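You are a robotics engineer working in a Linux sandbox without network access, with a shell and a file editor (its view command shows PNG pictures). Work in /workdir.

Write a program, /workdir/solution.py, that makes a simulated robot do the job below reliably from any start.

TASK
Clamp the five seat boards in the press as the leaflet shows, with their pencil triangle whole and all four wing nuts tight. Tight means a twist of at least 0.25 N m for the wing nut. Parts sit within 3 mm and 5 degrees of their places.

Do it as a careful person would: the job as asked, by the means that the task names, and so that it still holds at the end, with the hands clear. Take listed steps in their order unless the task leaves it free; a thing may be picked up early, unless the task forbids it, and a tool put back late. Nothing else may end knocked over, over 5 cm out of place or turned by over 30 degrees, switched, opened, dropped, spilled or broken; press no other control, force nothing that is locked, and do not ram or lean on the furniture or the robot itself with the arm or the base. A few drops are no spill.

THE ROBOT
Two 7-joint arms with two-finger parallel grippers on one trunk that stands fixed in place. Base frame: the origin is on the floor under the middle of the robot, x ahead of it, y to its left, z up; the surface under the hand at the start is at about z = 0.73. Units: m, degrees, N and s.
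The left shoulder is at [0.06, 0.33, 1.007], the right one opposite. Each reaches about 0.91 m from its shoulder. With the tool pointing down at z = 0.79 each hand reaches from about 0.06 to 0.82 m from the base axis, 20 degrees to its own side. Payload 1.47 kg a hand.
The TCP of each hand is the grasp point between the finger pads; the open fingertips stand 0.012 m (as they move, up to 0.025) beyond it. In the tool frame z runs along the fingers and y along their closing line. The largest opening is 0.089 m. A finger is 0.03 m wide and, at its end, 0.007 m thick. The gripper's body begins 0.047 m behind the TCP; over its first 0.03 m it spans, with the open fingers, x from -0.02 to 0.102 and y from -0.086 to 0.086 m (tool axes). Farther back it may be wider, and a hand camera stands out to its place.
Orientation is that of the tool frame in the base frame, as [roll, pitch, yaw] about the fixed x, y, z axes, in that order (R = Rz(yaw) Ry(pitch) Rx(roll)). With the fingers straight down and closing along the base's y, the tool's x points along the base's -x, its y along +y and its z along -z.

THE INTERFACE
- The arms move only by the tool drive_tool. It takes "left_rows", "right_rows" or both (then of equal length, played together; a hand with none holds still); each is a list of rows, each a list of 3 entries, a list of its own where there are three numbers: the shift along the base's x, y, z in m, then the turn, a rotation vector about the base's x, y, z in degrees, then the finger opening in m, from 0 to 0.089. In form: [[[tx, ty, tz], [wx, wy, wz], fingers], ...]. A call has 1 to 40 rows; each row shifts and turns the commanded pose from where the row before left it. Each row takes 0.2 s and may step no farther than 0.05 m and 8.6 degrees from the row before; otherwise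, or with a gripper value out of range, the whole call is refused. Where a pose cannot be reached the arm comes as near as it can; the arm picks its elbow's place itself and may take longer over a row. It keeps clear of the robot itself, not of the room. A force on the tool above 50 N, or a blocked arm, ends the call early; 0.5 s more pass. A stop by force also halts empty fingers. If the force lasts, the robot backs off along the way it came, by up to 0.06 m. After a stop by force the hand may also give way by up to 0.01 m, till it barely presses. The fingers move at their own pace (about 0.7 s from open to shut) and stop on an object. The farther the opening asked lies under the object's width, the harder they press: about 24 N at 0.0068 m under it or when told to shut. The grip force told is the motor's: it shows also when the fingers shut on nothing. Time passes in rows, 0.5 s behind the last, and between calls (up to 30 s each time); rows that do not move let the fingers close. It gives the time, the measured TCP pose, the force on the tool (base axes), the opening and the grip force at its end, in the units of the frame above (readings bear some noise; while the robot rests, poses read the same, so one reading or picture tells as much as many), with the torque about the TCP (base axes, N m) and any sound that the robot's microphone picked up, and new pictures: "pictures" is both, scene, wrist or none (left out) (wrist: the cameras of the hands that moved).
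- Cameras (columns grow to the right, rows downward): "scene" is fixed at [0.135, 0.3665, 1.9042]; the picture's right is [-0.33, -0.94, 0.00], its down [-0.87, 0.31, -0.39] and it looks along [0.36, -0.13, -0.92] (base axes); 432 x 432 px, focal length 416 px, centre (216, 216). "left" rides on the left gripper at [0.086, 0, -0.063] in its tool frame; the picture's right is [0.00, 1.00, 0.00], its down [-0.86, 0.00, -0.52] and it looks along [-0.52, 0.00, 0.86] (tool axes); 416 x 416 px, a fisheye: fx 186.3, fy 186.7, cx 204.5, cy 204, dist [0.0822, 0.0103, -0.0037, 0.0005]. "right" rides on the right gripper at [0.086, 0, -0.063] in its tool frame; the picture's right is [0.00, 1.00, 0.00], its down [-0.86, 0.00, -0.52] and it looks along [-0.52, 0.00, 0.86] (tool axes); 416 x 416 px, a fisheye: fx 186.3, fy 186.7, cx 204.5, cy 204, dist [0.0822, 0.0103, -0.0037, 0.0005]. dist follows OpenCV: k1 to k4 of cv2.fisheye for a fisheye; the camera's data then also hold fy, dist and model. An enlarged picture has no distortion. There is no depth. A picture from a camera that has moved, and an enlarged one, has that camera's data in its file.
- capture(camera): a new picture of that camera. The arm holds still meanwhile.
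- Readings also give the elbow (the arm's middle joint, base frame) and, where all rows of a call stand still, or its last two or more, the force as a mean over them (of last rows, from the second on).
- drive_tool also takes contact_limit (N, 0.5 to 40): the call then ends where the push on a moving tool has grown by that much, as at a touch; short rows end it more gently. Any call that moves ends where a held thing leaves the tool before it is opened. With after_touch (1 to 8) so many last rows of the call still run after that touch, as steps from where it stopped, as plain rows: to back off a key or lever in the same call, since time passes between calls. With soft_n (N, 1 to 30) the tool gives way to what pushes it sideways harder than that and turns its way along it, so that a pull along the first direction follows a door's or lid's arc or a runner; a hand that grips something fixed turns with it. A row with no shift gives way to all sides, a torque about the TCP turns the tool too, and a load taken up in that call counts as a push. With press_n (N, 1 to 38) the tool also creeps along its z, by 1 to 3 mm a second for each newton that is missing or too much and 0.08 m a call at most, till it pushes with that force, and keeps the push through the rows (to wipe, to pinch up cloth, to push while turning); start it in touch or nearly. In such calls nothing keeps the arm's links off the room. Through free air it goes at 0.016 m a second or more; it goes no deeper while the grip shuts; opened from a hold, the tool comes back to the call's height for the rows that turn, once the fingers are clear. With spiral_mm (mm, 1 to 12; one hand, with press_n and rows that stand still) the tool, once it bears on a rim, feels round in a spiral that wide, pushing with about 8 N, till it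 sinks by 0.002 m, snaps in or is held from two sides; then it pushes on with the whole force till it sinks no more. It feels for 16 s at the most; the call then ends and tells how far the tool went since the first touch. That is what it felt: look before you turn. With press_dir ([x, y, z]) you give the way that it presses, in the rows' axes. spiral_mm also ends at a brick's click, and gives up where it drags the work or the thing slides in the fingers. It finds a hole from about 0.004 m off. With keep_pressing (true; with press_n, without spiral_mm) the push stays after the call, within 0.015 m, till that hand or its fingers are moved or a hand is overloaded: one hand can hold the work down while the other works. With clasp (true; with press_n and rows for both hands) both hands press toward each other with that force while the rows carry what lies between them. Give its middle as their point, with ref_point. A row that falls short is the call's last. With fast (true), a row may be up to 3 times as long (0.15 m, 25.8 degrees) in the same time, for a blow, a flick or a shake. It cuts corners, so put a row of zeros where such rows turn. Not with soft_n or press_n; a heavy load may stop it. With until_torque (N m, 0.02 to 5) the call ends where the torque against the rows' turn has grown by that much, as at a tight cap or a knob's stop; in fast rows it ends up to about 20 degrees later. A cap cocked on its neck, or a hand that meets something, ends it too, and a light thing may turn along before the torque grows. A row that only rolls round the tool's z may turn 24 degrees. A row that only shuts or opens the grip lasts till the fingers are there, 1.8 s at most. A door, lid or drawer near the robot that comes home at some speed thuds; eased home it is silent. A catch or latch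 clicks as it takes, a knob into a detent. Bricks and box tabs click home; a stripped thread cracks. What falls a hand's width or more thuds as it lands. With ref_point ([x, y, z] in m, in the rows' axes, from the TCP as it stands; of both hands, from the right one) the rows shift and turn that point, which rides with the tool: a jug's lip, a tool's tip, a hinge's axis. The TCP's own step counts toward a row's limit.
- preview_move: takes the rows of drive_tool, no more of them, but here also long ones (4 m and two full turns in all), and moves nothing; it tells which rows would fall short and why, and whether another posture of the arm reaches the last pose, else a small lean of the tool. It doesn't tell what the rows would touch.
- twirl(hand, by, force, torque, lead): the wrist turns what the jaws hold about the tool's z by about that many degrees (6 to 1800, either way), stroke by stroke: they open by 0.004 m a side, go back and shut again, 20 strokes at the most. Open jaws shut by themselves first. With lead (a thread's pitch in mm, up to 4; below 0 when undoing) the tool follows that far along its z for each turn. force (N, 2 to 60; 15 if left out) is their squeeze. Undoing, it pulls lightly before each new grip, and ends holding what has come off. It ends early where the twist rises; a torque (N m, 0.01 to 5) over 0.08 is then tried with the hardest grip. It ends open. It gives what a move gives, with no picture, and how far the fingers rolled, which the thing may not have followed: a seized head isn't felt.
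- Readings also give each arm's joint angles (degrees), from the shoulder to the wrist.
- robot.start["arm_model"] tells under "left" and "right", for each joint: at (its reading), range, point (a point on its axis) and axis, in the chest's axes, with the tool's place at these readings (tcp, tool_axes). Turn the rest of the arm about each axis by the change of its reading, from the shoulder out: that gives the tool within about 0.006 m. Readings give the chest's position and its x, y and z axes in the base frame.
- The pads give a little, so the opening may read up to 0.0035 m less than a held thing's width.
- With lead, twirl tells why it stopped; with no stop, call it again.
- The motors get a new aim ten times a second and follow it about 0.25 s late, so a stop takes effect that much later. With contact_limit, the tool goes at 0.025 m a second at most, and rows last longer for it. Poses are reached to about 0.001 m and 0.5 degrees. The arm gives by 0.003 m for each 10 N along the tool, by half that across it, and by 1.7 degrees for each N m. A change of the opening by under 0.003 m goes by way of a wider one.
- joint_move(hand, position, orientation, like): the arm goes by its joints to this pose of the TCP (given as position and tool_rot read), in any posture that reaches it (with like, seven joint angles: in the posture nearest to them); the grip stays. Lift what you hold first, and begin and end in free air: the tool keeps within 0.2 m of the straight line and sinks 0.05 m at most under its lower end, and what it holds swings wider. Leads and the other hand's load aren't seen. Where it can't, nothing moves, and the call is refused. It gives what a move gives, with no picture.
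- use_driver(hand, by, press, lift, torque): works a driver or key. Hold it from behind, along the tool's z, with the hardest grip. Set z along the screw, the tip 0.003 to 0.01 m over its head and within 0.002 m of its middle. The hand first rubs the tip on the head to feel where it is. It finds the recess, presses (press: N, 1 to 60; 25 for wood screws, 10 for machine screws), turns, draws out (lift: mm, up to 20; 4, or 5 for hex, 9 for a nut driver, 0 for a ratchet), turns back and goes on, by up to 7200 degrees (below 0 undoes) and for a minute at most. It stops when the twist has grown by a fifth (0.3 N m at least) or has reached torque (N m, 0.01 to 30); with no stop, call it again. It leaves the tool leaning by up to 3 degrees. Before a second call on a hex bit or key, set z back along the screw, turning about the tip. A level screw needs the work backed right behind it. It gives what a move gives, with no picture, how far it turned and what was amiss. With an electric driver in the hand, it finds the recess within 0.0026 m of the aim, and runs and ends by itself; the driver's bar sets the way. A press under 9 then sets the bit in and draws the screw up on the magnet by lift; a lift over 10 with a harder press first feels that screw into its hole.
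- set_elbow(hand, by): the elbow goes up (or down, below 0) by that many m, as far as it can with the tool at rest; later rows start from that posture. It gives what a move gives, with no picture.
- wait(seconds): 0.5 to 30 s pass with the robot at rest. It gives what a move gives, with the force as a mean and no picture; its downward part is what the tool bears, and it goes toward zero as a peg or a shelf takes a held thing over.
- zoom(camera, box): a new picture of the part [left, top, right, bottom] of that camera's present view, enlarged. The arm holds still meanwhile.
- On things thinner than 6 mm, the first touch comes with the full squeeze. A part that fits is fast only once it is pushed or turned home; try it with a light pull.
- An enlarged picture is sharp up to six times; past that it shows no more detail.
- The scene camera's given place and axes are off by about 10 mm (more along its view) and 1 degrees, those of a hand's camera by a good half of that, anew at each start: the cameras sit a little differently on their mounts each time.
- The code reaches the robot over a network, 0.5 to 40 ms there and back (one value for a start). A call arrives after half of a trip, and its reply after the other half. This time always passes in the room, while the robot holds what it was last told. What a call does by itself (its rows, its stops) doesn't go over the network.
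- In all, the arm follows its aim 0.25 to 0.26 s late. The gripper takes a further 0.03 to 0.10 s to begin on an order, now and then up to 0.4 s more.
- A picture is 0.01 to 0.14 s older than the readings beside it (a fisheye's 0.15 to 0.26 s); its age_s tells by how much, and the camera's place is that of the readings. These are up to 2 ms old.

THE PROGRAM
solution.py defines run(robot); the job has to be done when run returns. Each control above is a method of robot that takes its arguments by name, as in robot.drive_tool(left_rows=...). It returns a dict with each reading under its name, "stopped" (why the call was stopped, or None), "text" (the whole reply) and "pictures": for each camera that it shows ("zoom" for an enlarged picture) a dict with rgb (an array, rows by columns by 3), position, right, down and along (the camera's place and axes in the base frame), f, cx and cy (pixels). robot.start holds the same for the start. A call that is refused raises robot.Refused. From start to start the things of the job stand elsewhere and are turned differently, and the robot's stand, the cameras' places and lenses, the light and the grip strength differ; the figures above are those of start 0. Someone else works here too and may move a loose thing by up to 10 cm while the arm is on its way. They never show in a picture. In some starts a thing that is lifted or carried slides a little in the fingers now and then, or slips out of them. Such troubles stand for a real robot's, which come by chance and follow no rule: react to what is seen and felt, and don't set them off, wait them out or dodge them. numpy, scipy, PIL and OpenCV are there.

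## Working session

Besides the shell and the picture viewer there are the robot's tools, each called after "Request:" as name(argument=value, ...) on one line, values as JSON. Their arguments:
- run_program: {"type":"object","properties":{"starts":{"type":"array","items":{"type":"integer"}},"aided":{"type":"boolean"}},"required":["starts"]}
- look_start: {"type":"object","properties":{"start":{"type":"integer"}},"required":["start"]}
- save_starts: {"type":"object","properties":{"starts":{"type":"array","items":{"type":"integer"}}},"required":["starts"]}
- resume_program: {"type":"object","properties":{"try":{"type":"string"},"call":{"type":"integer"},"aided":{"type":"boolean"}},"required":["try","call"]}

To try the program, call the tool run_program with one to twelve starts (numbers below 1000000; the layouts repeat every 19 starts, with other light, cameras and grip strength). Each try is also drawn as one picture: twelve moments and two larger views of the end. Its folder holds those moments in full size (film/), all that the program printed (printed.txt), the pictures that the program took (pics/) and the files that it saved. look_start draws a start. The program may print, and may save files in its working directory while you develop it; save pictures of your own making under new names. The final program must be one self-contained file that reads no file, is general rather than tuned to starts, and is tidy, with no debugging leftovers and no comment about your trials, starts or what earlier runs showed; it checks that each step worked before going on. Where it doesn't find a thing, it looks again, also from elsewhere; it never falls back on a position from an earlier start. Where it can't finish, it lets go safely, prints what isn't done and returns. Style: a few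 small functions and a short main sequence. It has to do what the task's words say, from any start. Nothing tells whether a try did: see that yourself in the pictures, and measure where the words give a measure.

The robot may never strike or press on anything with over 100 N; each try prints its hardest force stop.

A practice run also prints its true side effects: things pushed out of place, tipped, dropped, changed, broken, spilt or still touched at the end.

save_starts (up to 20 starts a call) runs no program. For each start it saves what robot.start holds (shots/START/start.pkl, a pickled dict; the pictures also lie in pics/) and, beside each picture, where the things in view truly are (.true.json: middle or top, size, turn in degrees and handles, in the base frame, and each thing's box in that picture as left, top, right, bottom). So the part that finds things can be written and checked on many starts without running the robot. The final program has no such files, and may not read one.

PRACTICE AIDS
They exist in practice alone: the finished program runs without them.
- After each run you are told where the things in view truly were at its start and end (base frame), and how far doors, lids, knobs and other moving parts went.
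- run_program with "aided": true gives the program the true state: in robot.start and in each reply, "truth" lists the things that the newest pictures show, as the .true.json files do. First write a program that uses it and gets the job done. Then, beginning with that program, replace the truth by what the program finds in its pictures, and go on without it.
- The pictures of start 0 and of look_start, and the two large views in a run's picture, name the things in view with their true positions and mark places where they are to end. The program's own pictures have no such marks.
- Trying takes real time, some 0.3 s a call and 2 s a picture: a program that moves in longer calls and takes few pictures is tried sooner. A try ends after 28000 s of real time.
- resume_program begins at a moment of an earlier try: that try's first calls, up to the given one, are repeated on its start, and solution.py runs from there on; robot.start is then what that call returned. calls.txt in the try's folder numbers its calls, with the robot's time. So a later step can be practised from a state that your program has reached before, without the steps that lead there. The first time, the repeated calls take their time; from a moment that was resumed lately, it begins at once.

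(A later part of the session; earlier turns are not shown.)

View /workdir/m.png

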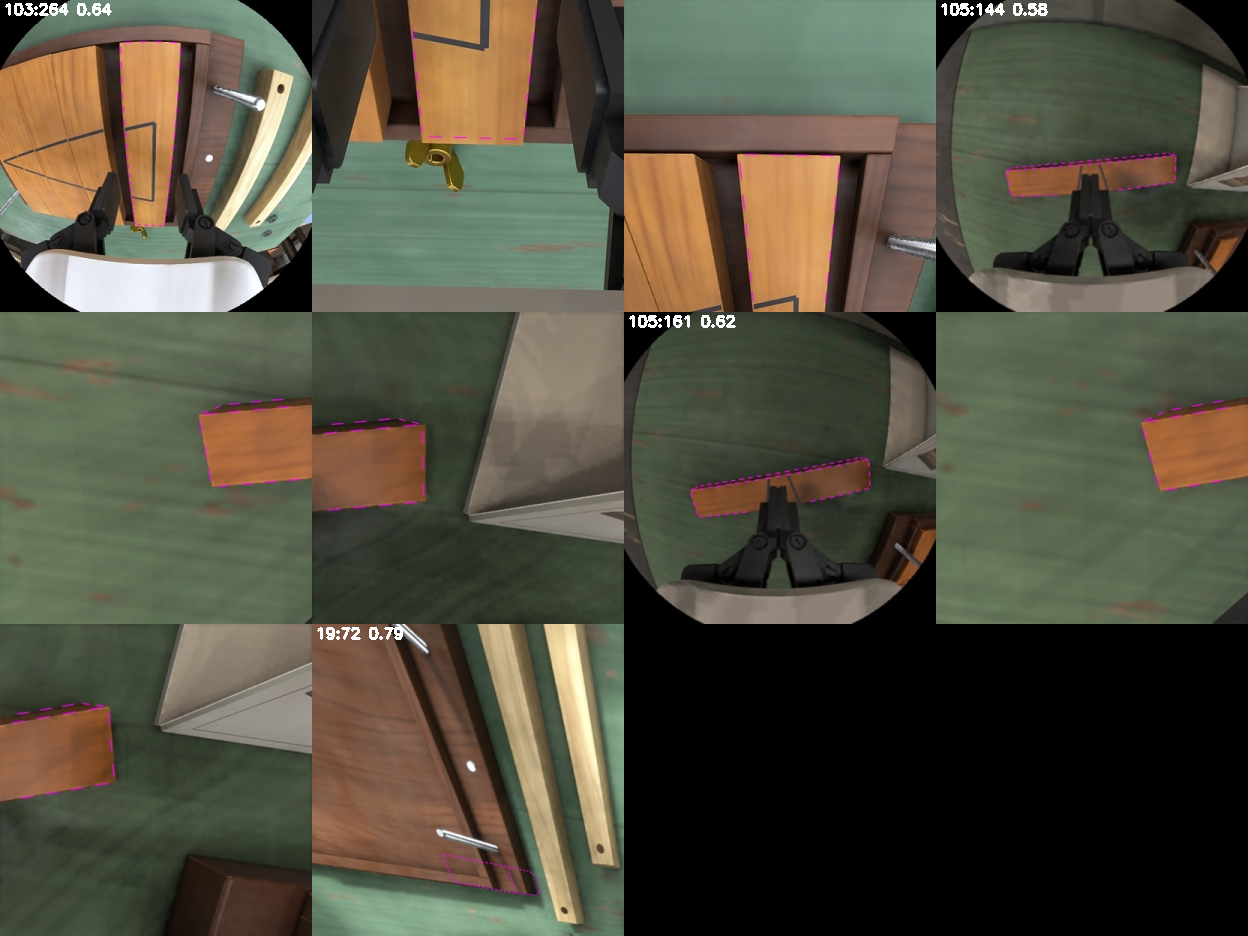

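```bash
cd /workdir && ls && wc -l src/*.py && cat mk.sh && cat src/a_base.py src/b_shapes.py
```

```text
cal.pkl
cal1.py
cal2.py
cal3.py
dev.py
fitm.py
fix4.npy
lg.sh
m.png
m2.png
mk.sh
mont.py
off.py
p1.txt
p2.txt
pics
runs
shots
show.py
solution.py
src
start0
t2.py
t3.py
t4.py
t5.py
t6.py
t7.py
t8.py
t9.py
t_cal.py
t_dim.py
t_j.py
t_map.py
t_plan.py
t_table.py
t_way.py
tr.sh
worlds.pkl
worlds.py
z4.npy
  331 src/a_base.py
  242 src/b_shapes.py
   79 src/c_map.py
  286 src/d_bench.py
  155 src/e_plan.py
  193 src/f_work.py
  210 src/g_steps.py
   42 src/x0.py
   59 src/x1.py
   75 src/x_main.py
   79 src/x_probe.py
   10 src/x_survey.py
   77 src/z_dev.py
 1838 total
#!/bin/bash
cd /workdir; : > solution.py
for p in "$@"; do cat src/$p.py >> solution.py; printf '\n\n' >> solution.py; done
python -c "import ast;ast.parse(open('/workdir/solution.py').read())" && wc -l solution.py
"""Clamp five seat boards in the press: boards, wedge, bars, washers, wing nuts.

Units are metres, degrees and newtons, in the robot's base frame. A part's frame has its
origin in the middle of its foot, x along its length and z up.
"""
import collections
import functools
import itertools

import cv2
import numpy as np
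from scipy.ndimage import gaussian_filter1d, grey_erosion, maximum_filter1d
from scipy.optimize import least_squares
from scipy.spatial import ConvexHull
from scipy.spatial.transform import Rotation

TABLE = 0.73
X, Y, Z = np.eye(3)

# The press, in its own frame: x away from the robot, y to the left, z up from the table.
PLATE = (0.246, 0.350)
TRAY = (0.222, 0.250)
FLOOR, RIM, RIM_WIDTH, STUD_TOP = 0.022, 0.034, 0.012, 0.0855
STUDS = [(x, y) for x in (0.075, -0.075) for y in (0.152, -0.152)]
PITCH, NUT_SEAT, TIGHT = 0.00125, 0.0758, 0.42

# The arm and the hand.
ARM_SPAN, WRIST_BACK, WRIST_ASIDE = 0.642, 0.247, 0.076
WIDE_OPEN, CLEAR_OF_WINGS = 0.089, 0.058
CAMERA = np.array([0.086, 0, -0.063])


class Trouble(Exception):
    """A step went wrong in a way that a fresh look and another try may mend."""


# ---------------------------------------------------------------- geometry

def turn(axis, degrees=1.0):
    return Rotation.from_rotvec(np.multiply(axis, degrees), degrees=True).as_matrix()


def turn_between(start, end):
    return Rotation.from_matrix(end @ start.T).as_rotvec(degrees=True)


def wrap(degrees, period=360):
    return (degrees + period / 2) % period - period / 2


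def bearing(vector):
    return np.degrees(np.arctan2(vector[..., 1], vector[..., 0]))


def unit(vector):
    return vector / (np.linalg.norm(vector, axis=-1, keepdims=True) + 1e-12)


class Pose:
    """A rigid frame. `a @ b` chains two frames; `a(points)` maps points out of a frame."""

    def __init__(self, p=(0, 0, 0), R=np.eye(3)):
        self.p, self.R = np.array(p, float), R

    def __matmul__(self, other):
        return Pose(self(other.p), self.R @ other.R)

    def __call__(self, points):
        return np.asarray(points) @ self.R.T + self.p

    def inverse(self):
        return Pose(-self.p @ self.R, self.R.T)

    def shifted(self, by):
        return Pose(self.p + by, self.R)

    def turned(self, R, about):
        return Pose(about + R @ (self.p - about), R @ self.R)

    @property
    def yaw(self):
        return bearing(self.R[:, 0])


def flat(x, y, z=TABLE, yaw=0.0):
    return Pose((x, y, z), turn(Z, yaw))


def tool_axes(heading, lean=(0, 0, 0)):
    """Fingers down with the camera towards `heading`, then leant by a level rotation vector."""
    return turn(lean) @ turn(Z, heading) @ turn(X, 180)


def heading_and_lean(R):
    axis = np.cross(-Z, R[:, 2])
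    lean = unit(axis) * np.degrees(np.arctan2(np.linalg.norm(axis), -R[2, 2]))
    return bearing(turn(-lean) @ R[:, 0]), lean


class Box:
    def __init__(self, pose, low, high):
        low, high = np.minimum(low, high), np.maximum(low, high)
        self.pose, self.half = Pose(pose((low + high) / 2), pose.R), (high - low) / 2

    def corners(self):
        return self.pose(np.array(list(itertools.product((-1, 1), repeat=3))) * self.half)

    def covers(self, points, margin):
        """Which points lie under the box."""
        return self.hides(self.pose.p + 1000 * Z, points - Z, margin)

    def hides(self, eye, points, margin):
        half, start = self.half + margin, (eye - self.pose.p) @ self.pose.R
        step = (points - eye) @ self.pose.R + 1e-12
        a, b = (-half - start) / step, (half - start) / step
        return np.maximum(np.minimum(a, b).max(-1), 0) < np.minimum(np.maximum(a, b).min(-1), 1)


def gaps(these, those):
    """For each of `those` boxes, its least distance from `these` along a separating axis."""
    (p, a, g), (q, b, h) = [[np.array(column) for column in
                             zip(*[(box.pose.p, box.pose.R.T, box.half) for box in boxes])]
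                            for boxes in (these, those)]
    a, b = np.broadcast_arrays(a[:, None], b[None])
    crossed = np.cross(a[:, :, :, None], b[:, :, None]).reshape(*a.shape[:2], 9, 3)
    axes = np.concatenate([a, b, unit(crossed + 1e-7)], 2).swapaxes(2, 3)
    apart = np.abs((q - p[:, None])[:, :, None] @ axes)
    apart -= g[:, None, None] @ np.abs(a @ axes) + h[None, :, None] @ np.abs(b @ axes)
    return apart.max((2, 3)).min(0)


def fingertip(opening):
    """How far the fingertips stand beyond the TCP."""
    return np.interp(opening, (0, 0.02, 0.035, 0.05, 0.07, 0.089),
                     (0.0243, 0.0248, 0.0242, 0.0225, 0.0183, 0.012))


def hand_boxes(pose, opening):
    """Finger pads, finger backs and knuckles, then the body, the camera and the wrist."""
    tip, gap = fingertip(opening), opening / 2
    finger = [((-0.016, gap, tip - 0.04), (0.016, gap + 0.007, tip)),
              ((-0.013, gap, tip - 0.055), (0.013, gap + 0.015, tip - 0.010)),
              ((-0.009, gap, -0.09), (0.009, 0.058 + 0.65 * gap, tip - 0.055))]
    sides = [np.multiply(box, (1, side, 1)) for box in finger for side in (1, -1)]
    rest = [((-0.027, -0.053, -0.09), (0.027, 0.053, -0.046)),
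            ((-0.058, -0.053, -0.20), (0.04, 0.053, -0.083)),
            ((0.075, -0.014, -0.10), (0.112, 0.014, -0.058)),
            ((-0.07, -0.07, -0.33), (0.07, 0.07, -0.19))]
    return [Box(pose, *box) for box in sides + rest]


# ---------------------------------------------------------------- pictures

class View:
    """A hand camera's picture. `mount` holds the camera's lever from the TCP and its twist."""

    def __init__(self, picture, hand):
        self.rgb = picture["rgb"]
        self.focal = np.array([picture["f"], picture.get("fy", picture["f"])])
        self.centre = np.array([picture["cx"], picture["cy"]]) - 0.5
        self.lens = picture["dist"] if picture.get("model") == "fisheye" else None
        self.given = camera_axes(picture)
        self.tool, self.opening = hand.pose, hand.width
        self.mount(hand.mount)

    def mount(self, mount):
        self.eye = self.tool.p + self.given @ mount[:3]
        self.axes = self.given @ Rotation.from_rotvec(mount[3:]).as_matrix()

    def project(self, points):
        q = (points - self.eye) @ self.axes
        if self.lens is None:
            return q[..., :2] / np.maximum(q[..., 2:], 1e-4) * self.focal + self.centre
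        angle = np.arctan2(np.linalg.norm(q[..., :2], axis=-1), q[..., 2])
        radius = angle * np.polyval([*self.lens[::-1], 1], angle ** 2)
        return unit(q[..., :2]) * radius[..., None] * self.focal + self.centre

    def sees(self, points, boxes=()):
        """Which points lie in the picture, hidden neither by the hand nor by `boxes`."""
        pixels = self.project(points)
        seen = ((pixels > 2) & (pixels < len(self.rgb) - 3)).all(-1)
        seen &= unit(points - self.eye) @ self.axes[:, 2] > 0.48
        for box in hand_boxes(self.tool, self.opening)[:7] + list(boxes):
            seen &= ~box.hides(self.eye, points, 0.0015)
        return seen

    def colours(self, pixels):
        pixels = pixels.astype(np.float32)
        return cv2.remap(self.rgb.astype(np.float32), pixels[..., 0], pixels[..., 1],
                         cv2.INTER_LINEAR)

    def tint(self, colours):
        """Redness and blueness beyond those of the greenest parts of the picture."""
        def ratios(rgb):
            logs = np.log(rgb + 3.0)
            return logs[..., ::2] - logs[..., 1:2]

        pixels = cv2.resize(self.rgb, (52, 52), interpolation=cv2.INTER_AREA).reshape(-1, 3)
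        lit = ratios(pixels[pixels[:, 1] > 30])
        green = np.median(lit[np.argsort(lit.max(1))[:len(lit) // 6]], 0)
        return ratios(colours) - green


def camera_axes(picture):
    axes = np.array([picture["right"], picture["down"], picture["along"]]).T
    return Rotation.from_matrix(axes).as_matrix()


# ---------------------------------------------------------------- one arm

class Hand:
    def __init__(self, robot, name):
        self.robot, self.name = robot, name
        self.side = 1 if name == "left" else -1
        start = robot.start
        self.shoulder = np.add(start["arm_model"][name]["point"][0], start["chest position"])
        self.read(start)
        self.opening = WIDE_OPEN
        picture = start["pictures"][name]
        self.mount = np.r_[(picture["position"] - self.pose.p) @ camera_axes(picture), 0, 0, 0]
        self.lens, self.press = View(picture, self), None

    def read(self, reply):
        angles = reply[self.name + "_tool_rot"]
        self.pose = Pose(reply[self.name + "_position"],
                         Rotation.from_euler("xyz", angles, degrees=True).as_matrix())
        self.joints = np.array(reply[self.name + "_joint angles"])
        wrist = self.arm_bearing(self.pose.p) + self.side * self.joints[6]
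        self.heading = wrist + wrap(heading_and_lean(self.pose.R)[0] - wrist)
        self.width = reply[self.name + "_width"]
        self.force = np.array(reply[self.name + "_ft_force"])
        self.torque = np.array(reply[self.name + "_wrist_torque"])
        self.stopped = reply["stopped"]

    def arm_bearing(self, point):
        return bearing(point - self.shoulder)

    def stretch(self, pose):
        """The distance from the shoulder to the wrist that this pose of the tool asks for."""
        arm = pose.p - self.shoulder
        along, aside = arm @ pose.R[:, 2], np.linalg.norm(arm @ pose.R[:, :2], axis=-1)
        return np.hypot(aside - WRIST_ASIDE, along - WRIST_BACK)

    def reaches(self, pose):
        twist = wrap(pose.yaw - self.arm_bearing(pose.p))
        return abs(twist) < 150 and 0.2 < self.stretch(pose) < ARM_SPAN

    def spin(self, heading, goal):
        """The turn from a heading to the goal's, the way round that the wrist's joint allows."""
        arm, end = self.arm_bearing(goal.p), heading_and_lean(goal.R)[0]
        return wrap(end - heading) if abs(wrap(end - heading)) < 15 else arm + wrap(end - arm) - heading

    def path(self, start, heading, goal, step):
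        """Poses a row apart from start to goal."""
        lean, end_lean = heading_and_lean(start.R)[1], heading_and_lean(goal.R)[1]
        spin = self.spin(heading, goal)
        swing = np.hypot(spin, np.linalg.norm(end_lean - lean))
        rows = int(max(np.linalg.norm(goal.p - start.p) / step, swing / min(2 + 300 * step, 7.5))) + 1
        return [Pose(start.p + (goal.p - start.p) * s,
                     tool_axes(heading + spin * s, lean + (end_lean - lean) * s))
                for s in np.arange(1, rows + 1) / rows]

    def route(self, *goals, step=0.045):
        poses, heading = [self.pose], self.heading
        for goal in goals:
            for pose in self.path(poses[-1], heading, goal, step):
                heading += wrap(heading_and_lean(pose.R)[0] - heading)
                poses.append(pose)
        return poses[1:]

    def drive(self, poses, openings=None, **options):
        """Play the poses as rows. Returns whether all of them ran."""
        rows = [[(b.p - a.p).round(6).tolist(), turn_between(a.R, b.R).round(4).tolist(), float(opening)]
                for a, b, opening in zip([self.pose] + poses, poses, openings or itertools.repeat(self.opening))]
        for first in range(0, len(rows), 40):
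            reply = self.robot.drive_tool(**{self.name + "_rows": rows[first:first + 40]}, **options)
            self.read(reply)
            if self.stopped:
                return False
        return True

    def move(self, *goals, step=0.045):
        poses = self.route(*goals, step=step)
        if not self.drive(poses + poses[-1:]):
            raise Trouble(f"the {self.name} hand was stopped: {self.stopped}")

    def shift(self, by):
        self.move(self.pose.shifted(by), step=0.02)

    def settle(self, goal, within=0.002):
        """Move to the goal, and again if the arm misses it."""
        for _ in range(3):
            self.move(goal, step=0.02)
            miss = np.linalg.norm(goal.p - self.pose.p)
            if miss < within:
                break
        if miss > 0.004:
            raise Trouble(f"the {self.name} hand falls short of its goal")

    def feel(self, *goals, limit, step=0.004):
        """Go slowly. Returns whether the hand got there untouched."""
        poses = self.route(*goals, step=step)
        return self.drive(poses + poses[-1:], contact_limit=limit)

    def fingers(self, opening):
        self.opening = opening
        self.drive([self.pose] * 2)

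    def capture(self):
        return View(self.robot.capture(camera=self.name)["pictures"][self.name], self)

    def as_at_start(self, points):
        """Where points would lie if they had stayed with the hand since its first picture."""
        self.lens.mount(self.mount)
        return self.lens.tool(self.pose.inverse()(points))

    def pixels(self, points):
        return self.lens.project(self.as_at_start(points))

    def sees(self, points):
        self.lens.opening = self.width
        return self.lens.sees(self.as_at_start(points))

    def zoom(self, points, margin=6):
        """An enlarged picture round the given points."""
        pixels, size = self.pixels(np.atleast_2d(points)), len(self.lens.rgb)
        low, high = np.clip([pixels.min(0), pixels.max(0)], 25, size - 25)
        half = np.clip((high - low).max() / 2 + margin, 32, 135)
        middle = np.clip((low + high) / 2, half, size - half)
        box = np.r_[middle - half, middle + half].round(1).tolist()
        return View(self.robot.zoom(camera=self.name, box=box)["pictures"]["zoom"], self)
# ---------------------------------------------------------------- shapes

class Solid:
    """A convex solid. An edge is a row of two ends and the normals of the faces that meet."""

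    def __init__(self, corners, piece=0.012):
        hull = ConvexHull(corners)
        self.planes, edges = hull.equations, []
        for face, k in np.ndindex(hull.neighbors.shape):
            other = hull.neighbors[face, k]
            normals = self.planes[[face, other], :3]
            if other > face and normals[0] @ normals[1] < 0.9999:
                a, b = hull.points[np.delete(hull.simplices[face], k)]
                cuts = np.linspace(a, b, int(np.linalg.norm(b - a) / piece) + 2)
                edges += [(p, q, *normals) for p, q in zip(cuts, cuts[1:])]
        self.edges = np.array(edges)

    def hides(self, eye, points):
        height = points @ self.planes[:, :3].T + self.planes[:, 3] - 0.0002
        rate = (eye - points) @ self.planes[:, :3].T + 1e-12
        cross = -height / rate
        return np.where(rate < 0, cross, 0).max(1).clip(0) < np.where(rate > 0, cross, 1).min(1)


def block(length, width, bottom, top, x=0.0, y=0.0):
    corners = itertools.product((x - length / 2, x + length / 2),
                                (y - width / 2, y + width / 2), (bottom, top))
    return Solid(np.array(list(corners)))


def circle(radius, centre, count):
    angles = np.linspace(0, 2 * np.pi, count + 1)
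    radius *= 2 / (1 + np.cos(np.pi / count))
    return centre + radius * np.stack([np.cos(angles), np.sin(angles), 0 * angles], 1)


def cone(foot, top, height):
    return Solid(np.vstack([circle(foot, 0 * Z, 20)[1:], circle(top, height * Z, 20)[1:]]))


def prism(profile, thickness, axes=(0, 1, 2)):
    corners = [(x, y, z) for x, z in profile for y in (-thickness / 2, thickness / 2)]
    return Solid(np.array(corners)[:, axes], 0.006)


def ring(radius, centre, count=10):
    """The edges of a circle that shows from above."""
    points = circle(radius, np.array(centre), count)
    return np.array([(p, q, Z, -Z) for p, q in zip(points, points[1:])])


class Shape:
    """Solids and circles. A shape with a tint is an outline: it shows by its colour alone."""

    def __init__(self, solids, rings=(), tint=None):
        self.solids, self.rings, self.tint = solids, list(rings), tint

    def edges(self, eye):
        """The ends of the edges that show from `eye`, running clockwise round each solid."""
        shown = [edges[:, :2] for edges in self.rings if eye[2] > edges[0, 0, 2]]
        for solid in self.solids:
            ends, normals = solid.edges[:, :2], solid.edges[:, 2:]
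            middle = ends.mean(1)
            facing = (normals * (eye - middle)[:, None]).sum(2) > 0
            keep = facing[:, 0] != facing[:, 1]
            if self.tint is None:
                keep |= facing[:, 0] & ((normals[:, 0] * normals[:, 1]).sum(1) < 0.6)
            for other in self.solids:
                if other is not solid:
                    keep &= ~other.hides(eye, middle)
            outward = np.cross(ends[:, 1] - ends[:, 0], middle - eye)
            clockwise = (outward * normals.sum(1)).sum(1) > 0
            shown.append(np.where(clockwise[:, None, None], ends, ends[:, ::-1])[keep])
        return np.concatenate(shown)


def press_shape():
    walls = [block(RIM_WIDTH, TRAY[1] + 2 * RIM_WIDTH, FLOOR, RIM, x=s * (TRAY[0] + RIM_WIDTH) / 2)
             for s in (1, -1)]
    walls += [block(TRAY[0], RIM_WIDTH, FLOOR, RIM, y=s * (TRAY[1] + RIM_WIDTH) / 2)
              for s in (1, -1)]
    return Shape([block(*PLATE, 0, FLOOR)] + walls,
                 [ring(0.003, (x, y, STUD_TOP), 12) for x, y in STUDS])


PRESS = press_shape()
PRESS_OUTLINE = Shape([Solid(np.vstack([solid.edges[:, 0] for solid in PRESS.solids]))], tint=(1, 0))
LEAFLET = Shape([prism([(0, 0), (0.002, 0), (0.07, 0.11), (0.068, 0.11)], 0.425)], tint=(0.7, 0.7))


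class Kind:
    """A kind of part. `suits` tells from redness and blueness how well a colour suits it."""

    def __init__(self, name, size, tint, suits, solids=None, rings=(), pencil=None):
        self.name, self.size, self.suits = name, np.array(size), suits
        solids = [block(size[0], size[1], 0, size[2])] if solids is None else solids
        self.shape, self.pencil = Shape(solids, rings), pencil
        self.outline = Shape(solids, tint=unit(np.array(tint))) if solids else self.shape
        middles = [solid.edges[:, :2].mean(1) for solid in solids] or [rings[0][:, 0]]
        self.skin = np.vstack([0.7 * points + 0.3 * points.mean(0) for points in middles])

    def paint(self, view, colours):
        overexposed = ramp(colours[..., 0], 225, 245) * (self is BAR)
        return np.maximum(self.suits(*np.moveaxis(view.tint(colours), -1, 0)), overexposed)

    def box(self, pose):
        return Box(pose, self.size * (-0.5, -0.5, 0), self.size * (0.5, 0.5, 1))


def ramp(value, none, full):
    return np.clip((value - none) / (full - none), 0, 1)


def board_kind(index):
    """A seat board, with points on its share of the pencil triangle, whose tip lies to +y."""
    width, edge = BOARD_WIDTHS[index], sum(BOARD_WIDTHS[:index])
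    depths = np.linspace(max(edge + 0.005, 0.012), min(edge + width - 0.005, 0.198), 12)
    pencil = [(side * 0.245 * (depth - 0.0067), edge + width / 2 - depth, 0.02)
              for depth in depths for side in (1, -1)]
    return Kind(f"board {index + 1}", (0.22, width, 0.02), (0.62, -0.37),
                lambda red, blue: ramp(red, 0.25, 0.45) * ramp(blue, -0.05, -0.2), pencil=np.array(pencil))


BOARD_WIDTHS = (0.048, 0.036, 0.052, 0.040, 0.044)
BOARDS = [board_kind(index) for index in range(5)]
WEDGE_END = [(s * y, z) for y, z in ((0.01, 0), (0.015, 0.01), (0.015, 0.046)) for s in (1, -1)]
WEDGE = Kind("wedge", (0.08, 0.03, 0.046), (0.8, -0.05),
             lambda red, blue: ramp(red + blue, 0.35, 0.55) * ramp(red, 0.4, 0.6),
             [prism(WEDGE_END, 0.08, (1, 0, 2))])
BAR = Kind("bar", (0.338, 0.03, 0.026), (0.33, -0.08),
           lambda red, blue: ramp(red - blue, 0.1, 0.25) * ramp(red, 0.65, 0.45),
           rings=[ring(0.0055, (x, 0, 0.026)) for x in (0.152, -0.152)])
WASHER = Kind("washer", (0.026, 0.026, 0.008), (0.24, 0.22),
              lambda red, blue: ramp(blue, -0.05, 0.08) * ramp(abs(red - blue), 0.25, 0.12), [],
              [ring(0.0128, (0, 0, 0.008), 24), ring(0.0046, (0, 0, 0.008))])
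WING = np.array([(6, 2), (14, 3), (21.5, 11.5), (21, 19), (18, 21.2), (12.7, 21.2), (6, 9)]) / 1000
NUT = Kind("wing nut", (0.044, 0.017, 0.022), (0.33, -0.8),
           lambda red, blue: ramp(-blue - 0.75 * red, 0.03, 0.25) * ramp(red, 0, 0.1),
           [cone(0.0085, 0.008, 0.0106)] + [prism(WING * (s, 1), 0.0036) for s in (1, -1)],
           [ring(0.0043, (0, 0, 0.0106))])


# ---------------------------------------------------------------- fitting shapes to pictures

class Edges:
    """How strong the picture's edges are across those of a posed shape, within `reach`."""

    def __init__(self, view, shape, pose, reach, boxes=()):
        ends = shape.edges(pose.inverse()(view.eye))
        pixels = view.project(pose(ends))
        keep = view.sees(pose(ends), boxes).all(1)
        keep &= np.linalg.norm(pixels[:, 1] - pixels[:, 0], axis=1) > 2
        self.view, self.points, pixels = view, ends[keep].mean(1), pixels[keep]
        self.lengthwise = np.abs(unit(ends[keep, 1] - ends[keep, 0])[:, 0]) > 0.6
        middle, ends = pose(self.points), pose(ends[keep])
        self.pixels = view.project(middle)
        self.normals = unit(pixels[:, 1] - pixels[:, 0]) @ [[0, -1], [1, 0]]
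        aside = middle + 0.001 * unit(np.cross(ends[:, 1] - ends[:, 0], middle - view.eye))
        self.scale = 1000 * np.abs(((view.project(aside) - self.pixels) * self.normals).sum(1))
        self.faint = 0.05 if shape.tint is None else 0.15
        self.offsets, self.strength = np.linspace(-reach, reach, 3), np.zeros((0, 3))
        if not keep.any():
            return
        step = 0.6 / np.median(self.scale)
        self.offsets = step * np.arange(-int(reach / step) - 3, int(reach / step) + 4)
        along = np.linspace(pixels[:, 0], pixels[:, 1], 12)[1:-1, :, None]
        across = (self.normals * self.scale[:, None])[:, None] * self.offsets[:, None]
        colours = np.mean([view.colours(start + across) for start in along], 0)
        if shape.tint is None:
            slope = gaussian_filter1d(np.sqrt(colours), 1.8, 1, 1, mode="nearest")
            self.strength = np.linalg.norm(slope, axis=2)
        else:
            slope = gaussian_filter1d(view.tint(colours) @ shape.tint, 2.2, 1, 1, mode="nearest")
            self.strength = np.maximum(-10 * slope, 0)

    def shift(self, pose):
        """How far each edge moves across itself, in metres, when the shape has this pose."""
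        return ((self.view.project(pose(self.points)) - self.pixels) * self.normals).sum(1) / self.scale

    def on_edges(self):
        """Which of the shape's edges lie on the strongest edge of their profile, or nearly so."""
        middle = len(self.offsets) // 2
        here = self.strength[:, middle - 1:middle + 2].max(1)
        return (here > self.faint) & (here > 0.6 * self.strength.max(1))

    def peaks(self):
        """The offset of the likeliest edge in each profile, and whether there is one."""
        left, middle, right = self.strength[:, :-2], self.strength[:, 1:-1], self.strength[:, 2:]
        nearness = np.exp(-1.2 * (self.offsets[1:-1] / self.offsets[-1]) ** 2)
        score = middle * nearness * (middle >= np.maximum(left, right))
        best = np.arange(len(score)), score.argmax(1)
        bend = np.minimum(left[best] - 2 * middle[best] + right[best], -1e-9)
        between = np.clip(0.5 * (left[best] - right[best]) / bend, -0.5, 0.5)
        step = self.offsets[1] - self.offsets[0]
        return self.offsets[best[1] + 1] + between * step, score[best] > self.faint


def search(view, shape, model, spans, boxes=()):
    """The three numbers, each within its span, for which model(numbers) lies best on edges."""
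    probe = Edges(view, shape, model(np.zeros(3)), 0.001, boxes)
    if len(probe.points) < 4:
        return np.zeros(3)
    slopes = np.array([probe.shift(model(row / 10)) * 10 for row in np.diag(spans)])
    reaches = np.abs(slopes).max(1)
    edges = Edges(view, shape, model(np.zeros(3)), min(reaches.sum(), 1.6 * reaches.max()), boxes)
    step = edges.offsets[1] - edges.offsets[0]
    counts = np.clip(reaches / (1.5 * step), 1, 13).astype(int)
    blur = max(1, 0.4 * (reaches / counts).max() / step)
    merit = gaussian_filter1d(edges.strength / (edges.strength + 0.25), blur, 1)
    grid = np.array(list(itertools.product(*[np.linspace(-1, 1, 2 * n + 1) for n in counts])))
    index = np.clip((grid @ slopes - edges.offsets[0]) / step + 0.5, 0, len(edges.offsets) - 1)
    return grid[merit[np.arange(len(merit)), index.astype(int)].sum(1).argmax()] * spans


def refine(views, shape, model, guess, spans, reaches=(0.002, 0.001), boxes=()):
    """The model's numbers by least squares on the nearest edges, within ever smaller reaches."""
    for reach in reaches:
        edges = [Edges(view, shape, model(guess), reach, boxes) for view in views]
        peaks, found = map(np.concatenate, zip(*[e.peaks() for e in edges]))
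        slack = np.concatenate([reach / 7 + 0.4 / e.scale for e in edges])

        def misses(numbers):
            pose = model(numbers)
            return (np.concatenate([e.shift(pose) for e in edges]) - peaks) / slack

        guess = least_squares(lambda x: np.r_[misses(x)[found], 0.5 * x / spans], guess,
                              x_scale=spans, loss="cauchy", max_nfev=25).x
    return guess


def agreement(views, shape, pose, boxes=()):
    """The share of a shape's visible edges that the pictures bear out, lengthwise and across."""
    edges = [Edges(view, shape, pose, 0.003, boxes) for view in views]
    borne = np.concatenate([e.on_edges() for e in edges])
    lengthwise = np.concatenate([e.lengthwise for e in edges])
    return np.sqrt(np.prod([borne[group].sum() / max(group.sum(), 3)
                            for group in (lengthwise, ~lengthwise)]))


def sliding(pose):
    """The model of a thing that may shift and turn on its support."""
    return lambda n: Pose(pose.p + (n[0], n[1], 0), turn(Z, n[2]) @ pose.R)
```

```bash
cd /workdir && cat src/c_map.py src/d_bench.py
```

```text
def locate(views, kind, model, spans, boxes=()):
    """The pose within the spans at which a part fits the pictures best, and how well."""
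    spans, view, fits = np.array(spans), views[0], []
    for shape in dict.fromkeys([kind.outline, kind.shape]):
        numbers = search(view, shape, model, spans, boxes)
        numbers = refine(views, shape, model, numbers, spans, (0.003,), boxes)
        pose = model(refine(views, kind.shape, model, numbers, spans, boxes=boxes))
        skin = pose(kind.skin)
        colours = view.colours(view.project(skin)[None])[0, view.sees(skin, boxes)]
        painted = kind.paint(view, colours).sum() / max(len(colours), 1)
        fits.append((pose, agreement(views, kind.shape, pose, boxes) * min(1, (2 if kind.size[0] < 0.05 else 1.25) * painted)))
    return max(fits, key=lambda fit: fit[1])


def pencil_shade(view, kind, pose, boxes=()):
    """How much darker than the wood beside them this board's pencil lines show."""
    lines = pose(kind.pencil[:, None] + np.outer((0, -0.005, 0.005), X))
    red = view.colours(view.project(lines))[view.sees(lines, boxes).all(1), :, 0] + 1
    return np.mean(1 - red[:, 0] / red[:, 1:].min(1)) if len(red) > 5 else 0


# ---------------------------------------------------------------- finding things

class Map:
    """A picture laid out on a level plane."""
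    STEP = 0.002

    def __init__(self, view, centre, half, height, boxes=()):
        steps = np.arange(-int(half / self.STEP), int(half / self.STEP) + 1) * self.STEP
        grid = np.meshgrid(centre[0] + steps, centre[1] + steps, TABLE + height)
        self.points = np.stack(grid, -1)[:, :, 0]
        self.view, self.seen = view, view.sees(self.points, boxes)
        self.colours = view.colours(view.project(self.points))
        self.tint = view.tint(self.colours)

    def on_table(self, pose):
        """Whether the work table's green shows near this place."""
        near = self.seen & (np.linalg.norm(self.points - pose.p, axis=-1) < 0.07)
        return (np.abs(self.tint[near]).max(-1) < 0.25).sum() > 0.15 * near.sum()

    def rectangles(self, paint, length, width, yaws):
        """How well a lone rectangle of this paint fits at each point, and at which yaw."""
        reach = int(np.hypot(length, width) / 2 / self.STEP) + 6
        offsets = np.stack(np.meshgrid(*[np.arange(-reach, reach + 1) * self.STEP] * 2), -1)
        paint, scores = (paint * self.seen).astype(np.float32), []
        for yaw in yaws:
            outside = np.abs(offsets @ turn(Z, yaw)[:2, :2]) - (length / 2, width / 2)
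            inside = outside.max(-1) < 0
            ends, sides = [(outside[..., k] > 0.003) & (outside[..., k] < 0.011)
                           & (outside[..., 1 - k] < 0) for k in (0, 1)]
            kernel = inside / inside.sum() - 0.3 * ends / ends.sum() - 0.5 * sides / sides.sum()
            scores.append(cv2.filter2D(paint, -1, kernel.astype(np.float32)))
        return np.max(scores, 0), yaws[np.argmax(scores, 0)]

    def discs(self, radius):
        """How well a disc that is greyer than its surroundings fits at each point."""
        layers = np.dstack([np.sqrt(self.colours) / 8, 2 * self.tint]).astype(np.float32)
        layers, contrasts = cv2.GaussianBlur(layers, (0, 0), 0.8), []
        for spoke in circle(1 / self.STEP, 0, 12)[1:, :2]:
            inner, outer = [np.roll(layers, np.round(-spoke[::-1] * r).astype(int), (0, 1))
                            for r in (radius - 0.004, radius + 0.005)]
            step = inner - outer
            contrasts.append(np.abs(step[..., :3].mean(-1)) + step[..., 3:].min(-1))
        return 2 * np.sort(contrasts, 0)[1:6].mean(0) * self.seen, np.zeros(self.seen.shape)

    def candidates(self, kind, count):
        """The likeliest places of a part of this kind, best first."""
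        length, width = kind.size[:2]
        if kind is WASHER:
            scores, yaws = self.discs(length / 2)
        else:
            scores, yaws = self.rectangles(kind.paint(self.view, self.colours), length, width,
                                           np.arange(0, 180, max(3, 0.6 / length)))
        for _ in range(count):
            best = np.unravel_index(scores.argmax(), scores.shape)
            pose = flat(*self.points[best][:2], yaw=yaws[best])
            yield pose, scores[best]
            near = np.abs(pose.inverse()(self.points)[..., :2]) < (0.8 * length, max(width, 0.03))
            scores[near.all(-1)] = 0
class Part:
    def __init__(self, kind, pose):
        self.kind, self.pose, self.placed, self.hand = kind, pose, False, None

    @property
    def box(self):
        return self.kind.box(self.pose)


class Bench:
    """The two hands and what is known of the things before them."""

    def __init__(self, robot):
        self.hands = [Hand(robot, "left"), Hand(robot, "right")]
        self.press, self.fixtures, self.parts = None, [], []
        self.hold = self.handled = None

    def set_up(self, press, leaflet):
        self.press = press
        half, inner = np.array(PLATE) / 2, np.array(TRAY) / 2
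        self.fixtures = [Box(press, (*-half, 0), (*half, FLOOR))]
        for s in (1, -1):
            outer = inner + RIM_WIDTH
            self.fixtures += [Box(press, (s * inner[0], -outer[1], 0), (s * outer[0], outer[1], RIM)),
                              Box(press, (-outer[0], s * inner[1], 0), (outer[0], s * outer[1], RIM))]
        self.fixtures += [Box(press @ Pose((x, y, 0)), (-0.004, -0.004, 0), (0.004, 0.004, STUD_TOP))
                          for x, y in STUDS]
        self.fixtures += [Box(leaflet @ Pose(R=turn(Y, 32)), (-0.003, -0.217, 0), (0.01, 0.217, 0.31)),
                          Box(leaflet, (0, -0.217, 0), (0.2, 0.217, 0.004))]

    def boxes(self, *but):
        return self.fixtures + [part.box for part in self.parts if part not in but]

    def has_room(self, points):
        """Which points lie well within the edges of the table."""
        local = self.press.inverse()(points)
        return (local[..., 0] > -0.39) & (np.abs(local[..., 1]) < 0.57)

    def loose(self, kind=None):
        return [part for part in self.parts if not part.placed and kind in (None, part.kind)]

    def missing(self, kind):
        return STOCK.count(kind) - sum(part.kind is kind for part in self.parts)

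    def use(self, hand):
        """Get a hand ready: park the other one, and this one too if its arm has twisted."""
        for other in self.hands:
            if other is not hand or hand.joints[5] < 0 or abs(hand.joints[2]) > 70:
                park(self, other)


SEEN = 0.65
STOCK = BOARDS + [WEDGE] + 2 * [BAR] + 4 * [WASHER] + 4 * [NUT]


# ---------------------------------------------------------------- going about

def within_reach(hand, pose):
    """The pose, drawn towards the shoulder as far as the arm needs."""
    inward = unit((hand.shoulder - pose.p) * (1, 1, 0))
    while hand.stretch(pose) > ARM_SPAN:
        pose = pose.shifted(0.002 * inward)
    return pose


def cheapest_cells(costs, start, end):
    """The chain of neighbouring grid cells that leads from start to end at the least cost."""
    steps = np.array(list(itertools.product((-1, 0, 1), repeat=3)))
    lengths = np.linalg.norm(steps, axis=1)
    total = np.full(costs.shape, np.inf)
    total[end] = 0
    for _ in range(120):
        onward = grey_erosion(total, structure=-lengths.reshape(3, 3, 3), mode="nearest")
        total = np.minimum(total, onward + costs)
    cells = [np.array(start)]
    while total[tuple(cells[-1])] > 0:
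        near = np.clip(cells[-1] + steps[lengths > 0], 0, np.array(costs.shape) - 1)
        cells.append(near[(total[tuple(near.T)] + 0.5 * lengths[lengths > 0]).argmin()])
    return np.array(cells, float)


def bare_way(bench, hand, goal, load, held):
    """A way that keeps a load over bare table as far as can be, in case it slips."""
    cell, spin = np.array([0.02, 0.02, 12]), hand.spin(hand.heading, goal)
    low = np.array([0.16, -0.66, min(-spin, 0) - 48])
    grid = np.stack(np.meshgrid(np.arange(44), np.arange(76), [0], indexing="ij"), -1)[:, :, 0] * cell
    points = grid + (*low[:2], TABLE + 0.07)
    heights = np.where(bench.has_room(points), 0, 0.3)
    for box in bench.boxes(load):
        heights = np.maximum(heights, box.covers(points, 0.012) * (box.corners()[:, 2].max() - TABLE))
    costs = []
    for angle in np.arange(low[2], max(-spin, 0) + 49, cell[2]):
        R = turn(Z, angle) @ goal.R
        under = load.kind.box(Pose(grid[15, 15], R) @ held).covers(grid[:31, :31], 0.014)
        twist = hand.heading + spin + angle - hand.arm_bearing(points)
        awkward = (hand.stretch(Pose(points, R)) > ARM_SPAN) | (np.abs(twist) > 165)
        costs.append(0.5 + (cv2.dilate(heights, under.astype(np.uint8)) / 0.011) ** 2 + 40 * awkward)
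    ends = [tuple(np.round((np.r_[pose.p[:2], angle] - low) / cell).astype(int))
            for pose, angle in ((hand.pose, -spin), (goal, 0))]
    way = low + cell * gaussian_filter1d(cheapest_cells(np.dstack(costs), *ends), 1, 0, mode="nearest")
    return [Pose((x, y, goal.p[2]), turn(Z, angle) @ goal.R) for x, y, angle in way[1:-1]]


def travel(bench, hand, goal, opening=None, load=None, held=None):
    """Go up, across and down to the goal. A load is carried slowly and as low as is safe."""
    def boxes(pose):
        return hand_boxes(pose, max(hand.width, opening or 0)) + ([load.kind.box(pose @ held)] if load else [])

    def clear_height(pose):
        spare = min(box.corners()[:, 2].min() for box in boxes(pose)) - TABLE
        for lift in np.arange(0, 0.2, 0.01) + (0.028 - spare if load else max(0.055 - spare, 0)):
            lifted = within_reach(hand, pose.shifted(lift * Z))
            if not obstacles or gaps(boxes(lifted), obstacles).min() > 0.01:
                return lifted.p[2]
        return np.inf

    obstacles, step = bench.boxes(load), 0.015 if load else 0.04
    detours = [[end.shifted(-back * X) for end in (hand.pose, goal) if back] for back in (0, 0.1, 0.2)]
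    for corners in ([bare_way(bench, hand, goal, load, held)] if load else []) + detours:
        way = [hand.pose] + hand.route(*corners, goal, step=step)
        heights = maximum_filter1d([clear_height(pose) for pose in way], 5 if load else 3, mode="nearest")
        if np.isfinite(heights).all():
            break
    else:
        raise Trouble("no clear way")
    way = [within_reach(hand, Pose((*pose.p[:2], z), pose.R)) for pose, z in zip(way, heights)]
    if opening is not None and abs(opening - hand.opening) > 0.001:
        if way[0].p[2] > hand.pose.p[2] + 0.002:
            hand.move(way[0])
        hand.opening = opening
    hand.move(*way, goal, step=1.2 * step)


def park(bench, hand):
    """Bring the hand to rest beside the table's middle, with the arm in its usual posture."""
    rest = Pose((0.36, 0.48 * hand.side, 1.02), tool_axes(0))
    usual = np.array([-27, -28, 0, 134, 0, 73, -27])
    if np.linalg.norm(hand.pose.p - rest.p) > 0.02:
        travel(bench, hand, rest, WIDE_OPEN)
    if np.abs(hand.joints - usual).max() > 20:
        log('UNWIND', hand.name, hand.joints, mm(hand.pose.p))
        hand.read(hand.robot.joint_move(hand=hand.name, position=rest.p.tolist(), orientation=[180, 0, 0],
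                                        like=usual.tolist()))
        log('   ->', hand.joints, mm(hand.pose.p))


def look_at(bench, hand, spot, heading=0, distance=0.38, slant=12):
    """Take a picture of a spot from above, leaning the hand where the arm is too short."""
    arm = hand.arm_bearing(spot)
    for lean in range(0, 60, 5):
        R = tool_axes(arm + heading, turn(Z, arm) @ (0, -lean, 0))
        pose = Pose(spot - distance * R @ turn(Y, -slant) @ Z - R @ CAMERA, R)
        if hand.stretch(pose) < ARM_SPAN - 0.01:
            break
    bench.use(hand)
    travel(bench, hand, within_reach(hand, pose), WIDE_OPEN)
    return hand.capture()


# ---------------------------------------------------------------- the press and the cameras

def find_press(bench):
    """A rough pose of the press."""
    for side, y, heading in ((0, 0.1, 15), (1, -0.1, -15), (0, 0.3, -30)):
        spot = np.array([0.64, y, TABLE])
        view = look_at(bench, bench.hands[side], spot, heading, 0.4)
        layout = Map(view, spot, 0.4, FLOOR)
        paint = ramp(layout.tint[..., 0], 0.15, 0.35) * (layout.tint[..., 1] > -0.2)
        scores, yaws = layout.rectangles(paint, *PLATE, np.arange(-30, 31, 3))
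        best = np.unravel_index(scores.argmax(), scores.shape)
        if scores[best] > 0.6:
            return flat(*layout.points[best][:2], yaw=yaws[best])
    raise Trouble("the press is not to be seen")


def calibrate(bench, hand, press):
    """Find how the hand's camera sits on its mount, and the press's exact pose, from its edges."""
    mount, views = hand.mount, []
    spans = np.array([0.006, 0.006, 0.01, 0.012, 0.012, 0.012, 0.03, 0.03, 3])

    def model(numbers):
        hand.mount = mount + numbers[:6]
        for view in views:
            view.mount(hand.mount)
        return sliding(press)(numbers[6:])

    for heading, x, y in ((-100, 0, 0.03), (0, -0.06, -0.09), (100, -0.03, 0.1)):
        views.append(look_at(bench, hand, press((x, y * hand.side, RIM)), -heading * hand.side, 0.32))
    numbers = refine(views, PRESS_OUTLINE, model, np.zeros(9), spans, (0.03, 0.02, 0.012, 0.008))
    numbers = refine(views, PRESS, model, numbers, spans, (0.004, 0.003, 0.002))
    for heading, y in ((-120, 0.152), (-30, 0.06), (60, 0.152), (130, 0.0)):
        rough = model(numbers)
        spot = rough((-0.075, y * hand.side, STUD_TOP + 0.04))
        pose = Pose(spot, tool_axes(hand.arm_bearing(spot) + heading * hand.side))
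        hand.move(within_reach(hand, pose))
        views.append(hand.capture())
        for x, y in STUDS:
            marks = rough([(x, y, STUD_TOP), (1.5 * x, 0.85 * y, RIM)])
            if hand.sees(marks[0]):
                views.append(hand.zoom(marks))
    hand.press = model(refine(views, PRESS, model, numbers, spans, (0.002, 0.0015, 0.001)))
    return agreement(views, PRESS, hand.press)


def get_bearings(bench):
    press = find_press(bench)
    for hand in bench.hands:
        if not any(calibrate(bench, hand, press) > 0.6 for _ in range(2)):
            raise Trouble(f"the {hand.name} camera does not make out the press")
        press = hand.press
        if not bench.fixtures:
            bench.set_up(press, find_leaflet(bench, hand))


def find_leaflet(bench, hand):
    """The pose of the leaflet's foot, which stands behind the press."""
    model, spans = sliding(hand.press @ Pose((0.17, 0, 0))), np.array([0.04, 0.08, 7])
    view = look_at(bench, hand, hand.press((0.03, 0, 0)), 15, 0.42)
    return model(refine([view], LEAFLET, model, search(view, LEAFLET, model, spans), spans,
                        (0.012, 0.006)))


# ---------------------------------------------------------------- the parts

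def close_ups(hand, kind, pose, margin=0.012):
    """Pictures of a part: one enlarged picture, or a plain one and its ends enlarged."""
    corners = Box(pose, kind.size * (-0.5, -0.5, 0) - margin, kind.size * (0.5, 0.5, 1) + margin).corners()
    if kind.size[0] < 0.1 or np.ptp(hand.pixels(corners), axis=0).max() < 190:
        return [hand.zoom(corners)]
    return [hand.capture()] + [hand.zoom(end, 20) for end in (corners[:4], corners[4:])
                               if hand.sees(end.mean(0))]


def examine(bench, hand, kind, pose):
    """Take a closer look at a likely part, and note it if it is one."""
    views, boxes = close_ups(hand, kind, pose), bench.boxes()
    spans = (0.012, 0.012, min(15, 0.8 / kind.size[0]))
    pose, score = max((locate(views, kind, sliding(flat(*pose.p, pose.yaw + spin)), spans, boxes)
                       for spin in range(0, 180 if kind is NUT else 1, 30)), key=lambda fit: fit[1])
    if kind in BOARDS:
        ways = [(board, flat(*pose.p, pose.yaw + spin)) for board in BOARDS for spin in (0, 180)]
        kind, pose = max(ways, key=lambda way: pencil_shade(views[0], *way, boxes))
        pose, score = locate(views, kind, sliding(pose), (0.004, 0.006, 1.5), boxes)
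        score *= pencil_shade(views[0], kind, pose, boxes) > 0.18
    if score > 0.65 and bench.missing(kind) > 0:
        bench.parts.append(Part(kind, pose))


def sighted(bench, hand, part, shift=0.006, *but):
    """Whether a part lies about where it is thought to; if so, its pose is brought up to date."""
    spans = (shift, shift, min(12, 60 * shift / part.kind.size[0]))
    pose, score = locate(close_ups(hand, part.kind, part.pose), part.kind, sliding(part.pose), spans,
                         bench.boxes(part, *but))
    if score > SEEN:
        part.pose = pose
    return score > SEEN


def survey(bench, hand, spot, heading=0):
    """Look over the table round a spot: forget the parts that have gone, note the missing ones."""
    spot = np.array([spot[0], spot[1], TABLE])
    view = look_at(bench, hand, spot, heading)
    for part in bench.loose():
        if np.linalg.norm(part.pose.p - spot) < 0.2 and view.sees(part.box.corners()).all():
            if not sighted(bench, hand, part):
                bench.parts.remove(part)
    for kinds, least in ((BOARDS, 0.5), ([BAR], 0.42), ([WEDGE], 0.55), ([NUT], 0.15), ([WASHER], 0.4)):
        if any(bench.missing(kind) for kind in kinds):
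            layout = Map(view, spot, 0.32, 0.8 * kinds[-1].size[2], bench.boxes())
            for pose, score in layout.candidates(kinds[-1], 8):
                if score > least and any(bench.missing(kind) for kind in kinds) and layout.on_table(pose):
                    examine(bench, hand, kinds[-1], pose)


def surveys():
    """Hand, spot and heading of the looks that cover the table, from ever new sides."""
    spots = [(0, 0.76, 0.52), (0, 0.45, 0.42), (1, 0.45, -0.28), (1, 0.78, -0.28), (1, 0.4, 0.03)]
    return [(side, (x + shift, y - shift), heading)
            for heading, shift in ((0, 0), (80, 0.04), (-80, -0.04)) for side, x, y in spots]


def find_parts(bench, kinds):
    for side, spot, heading in surveys():
        if not any(bench.missing(kind) for kind in kinds):
            return
        survey(bench, bench.hands[side], spot, heading)
```

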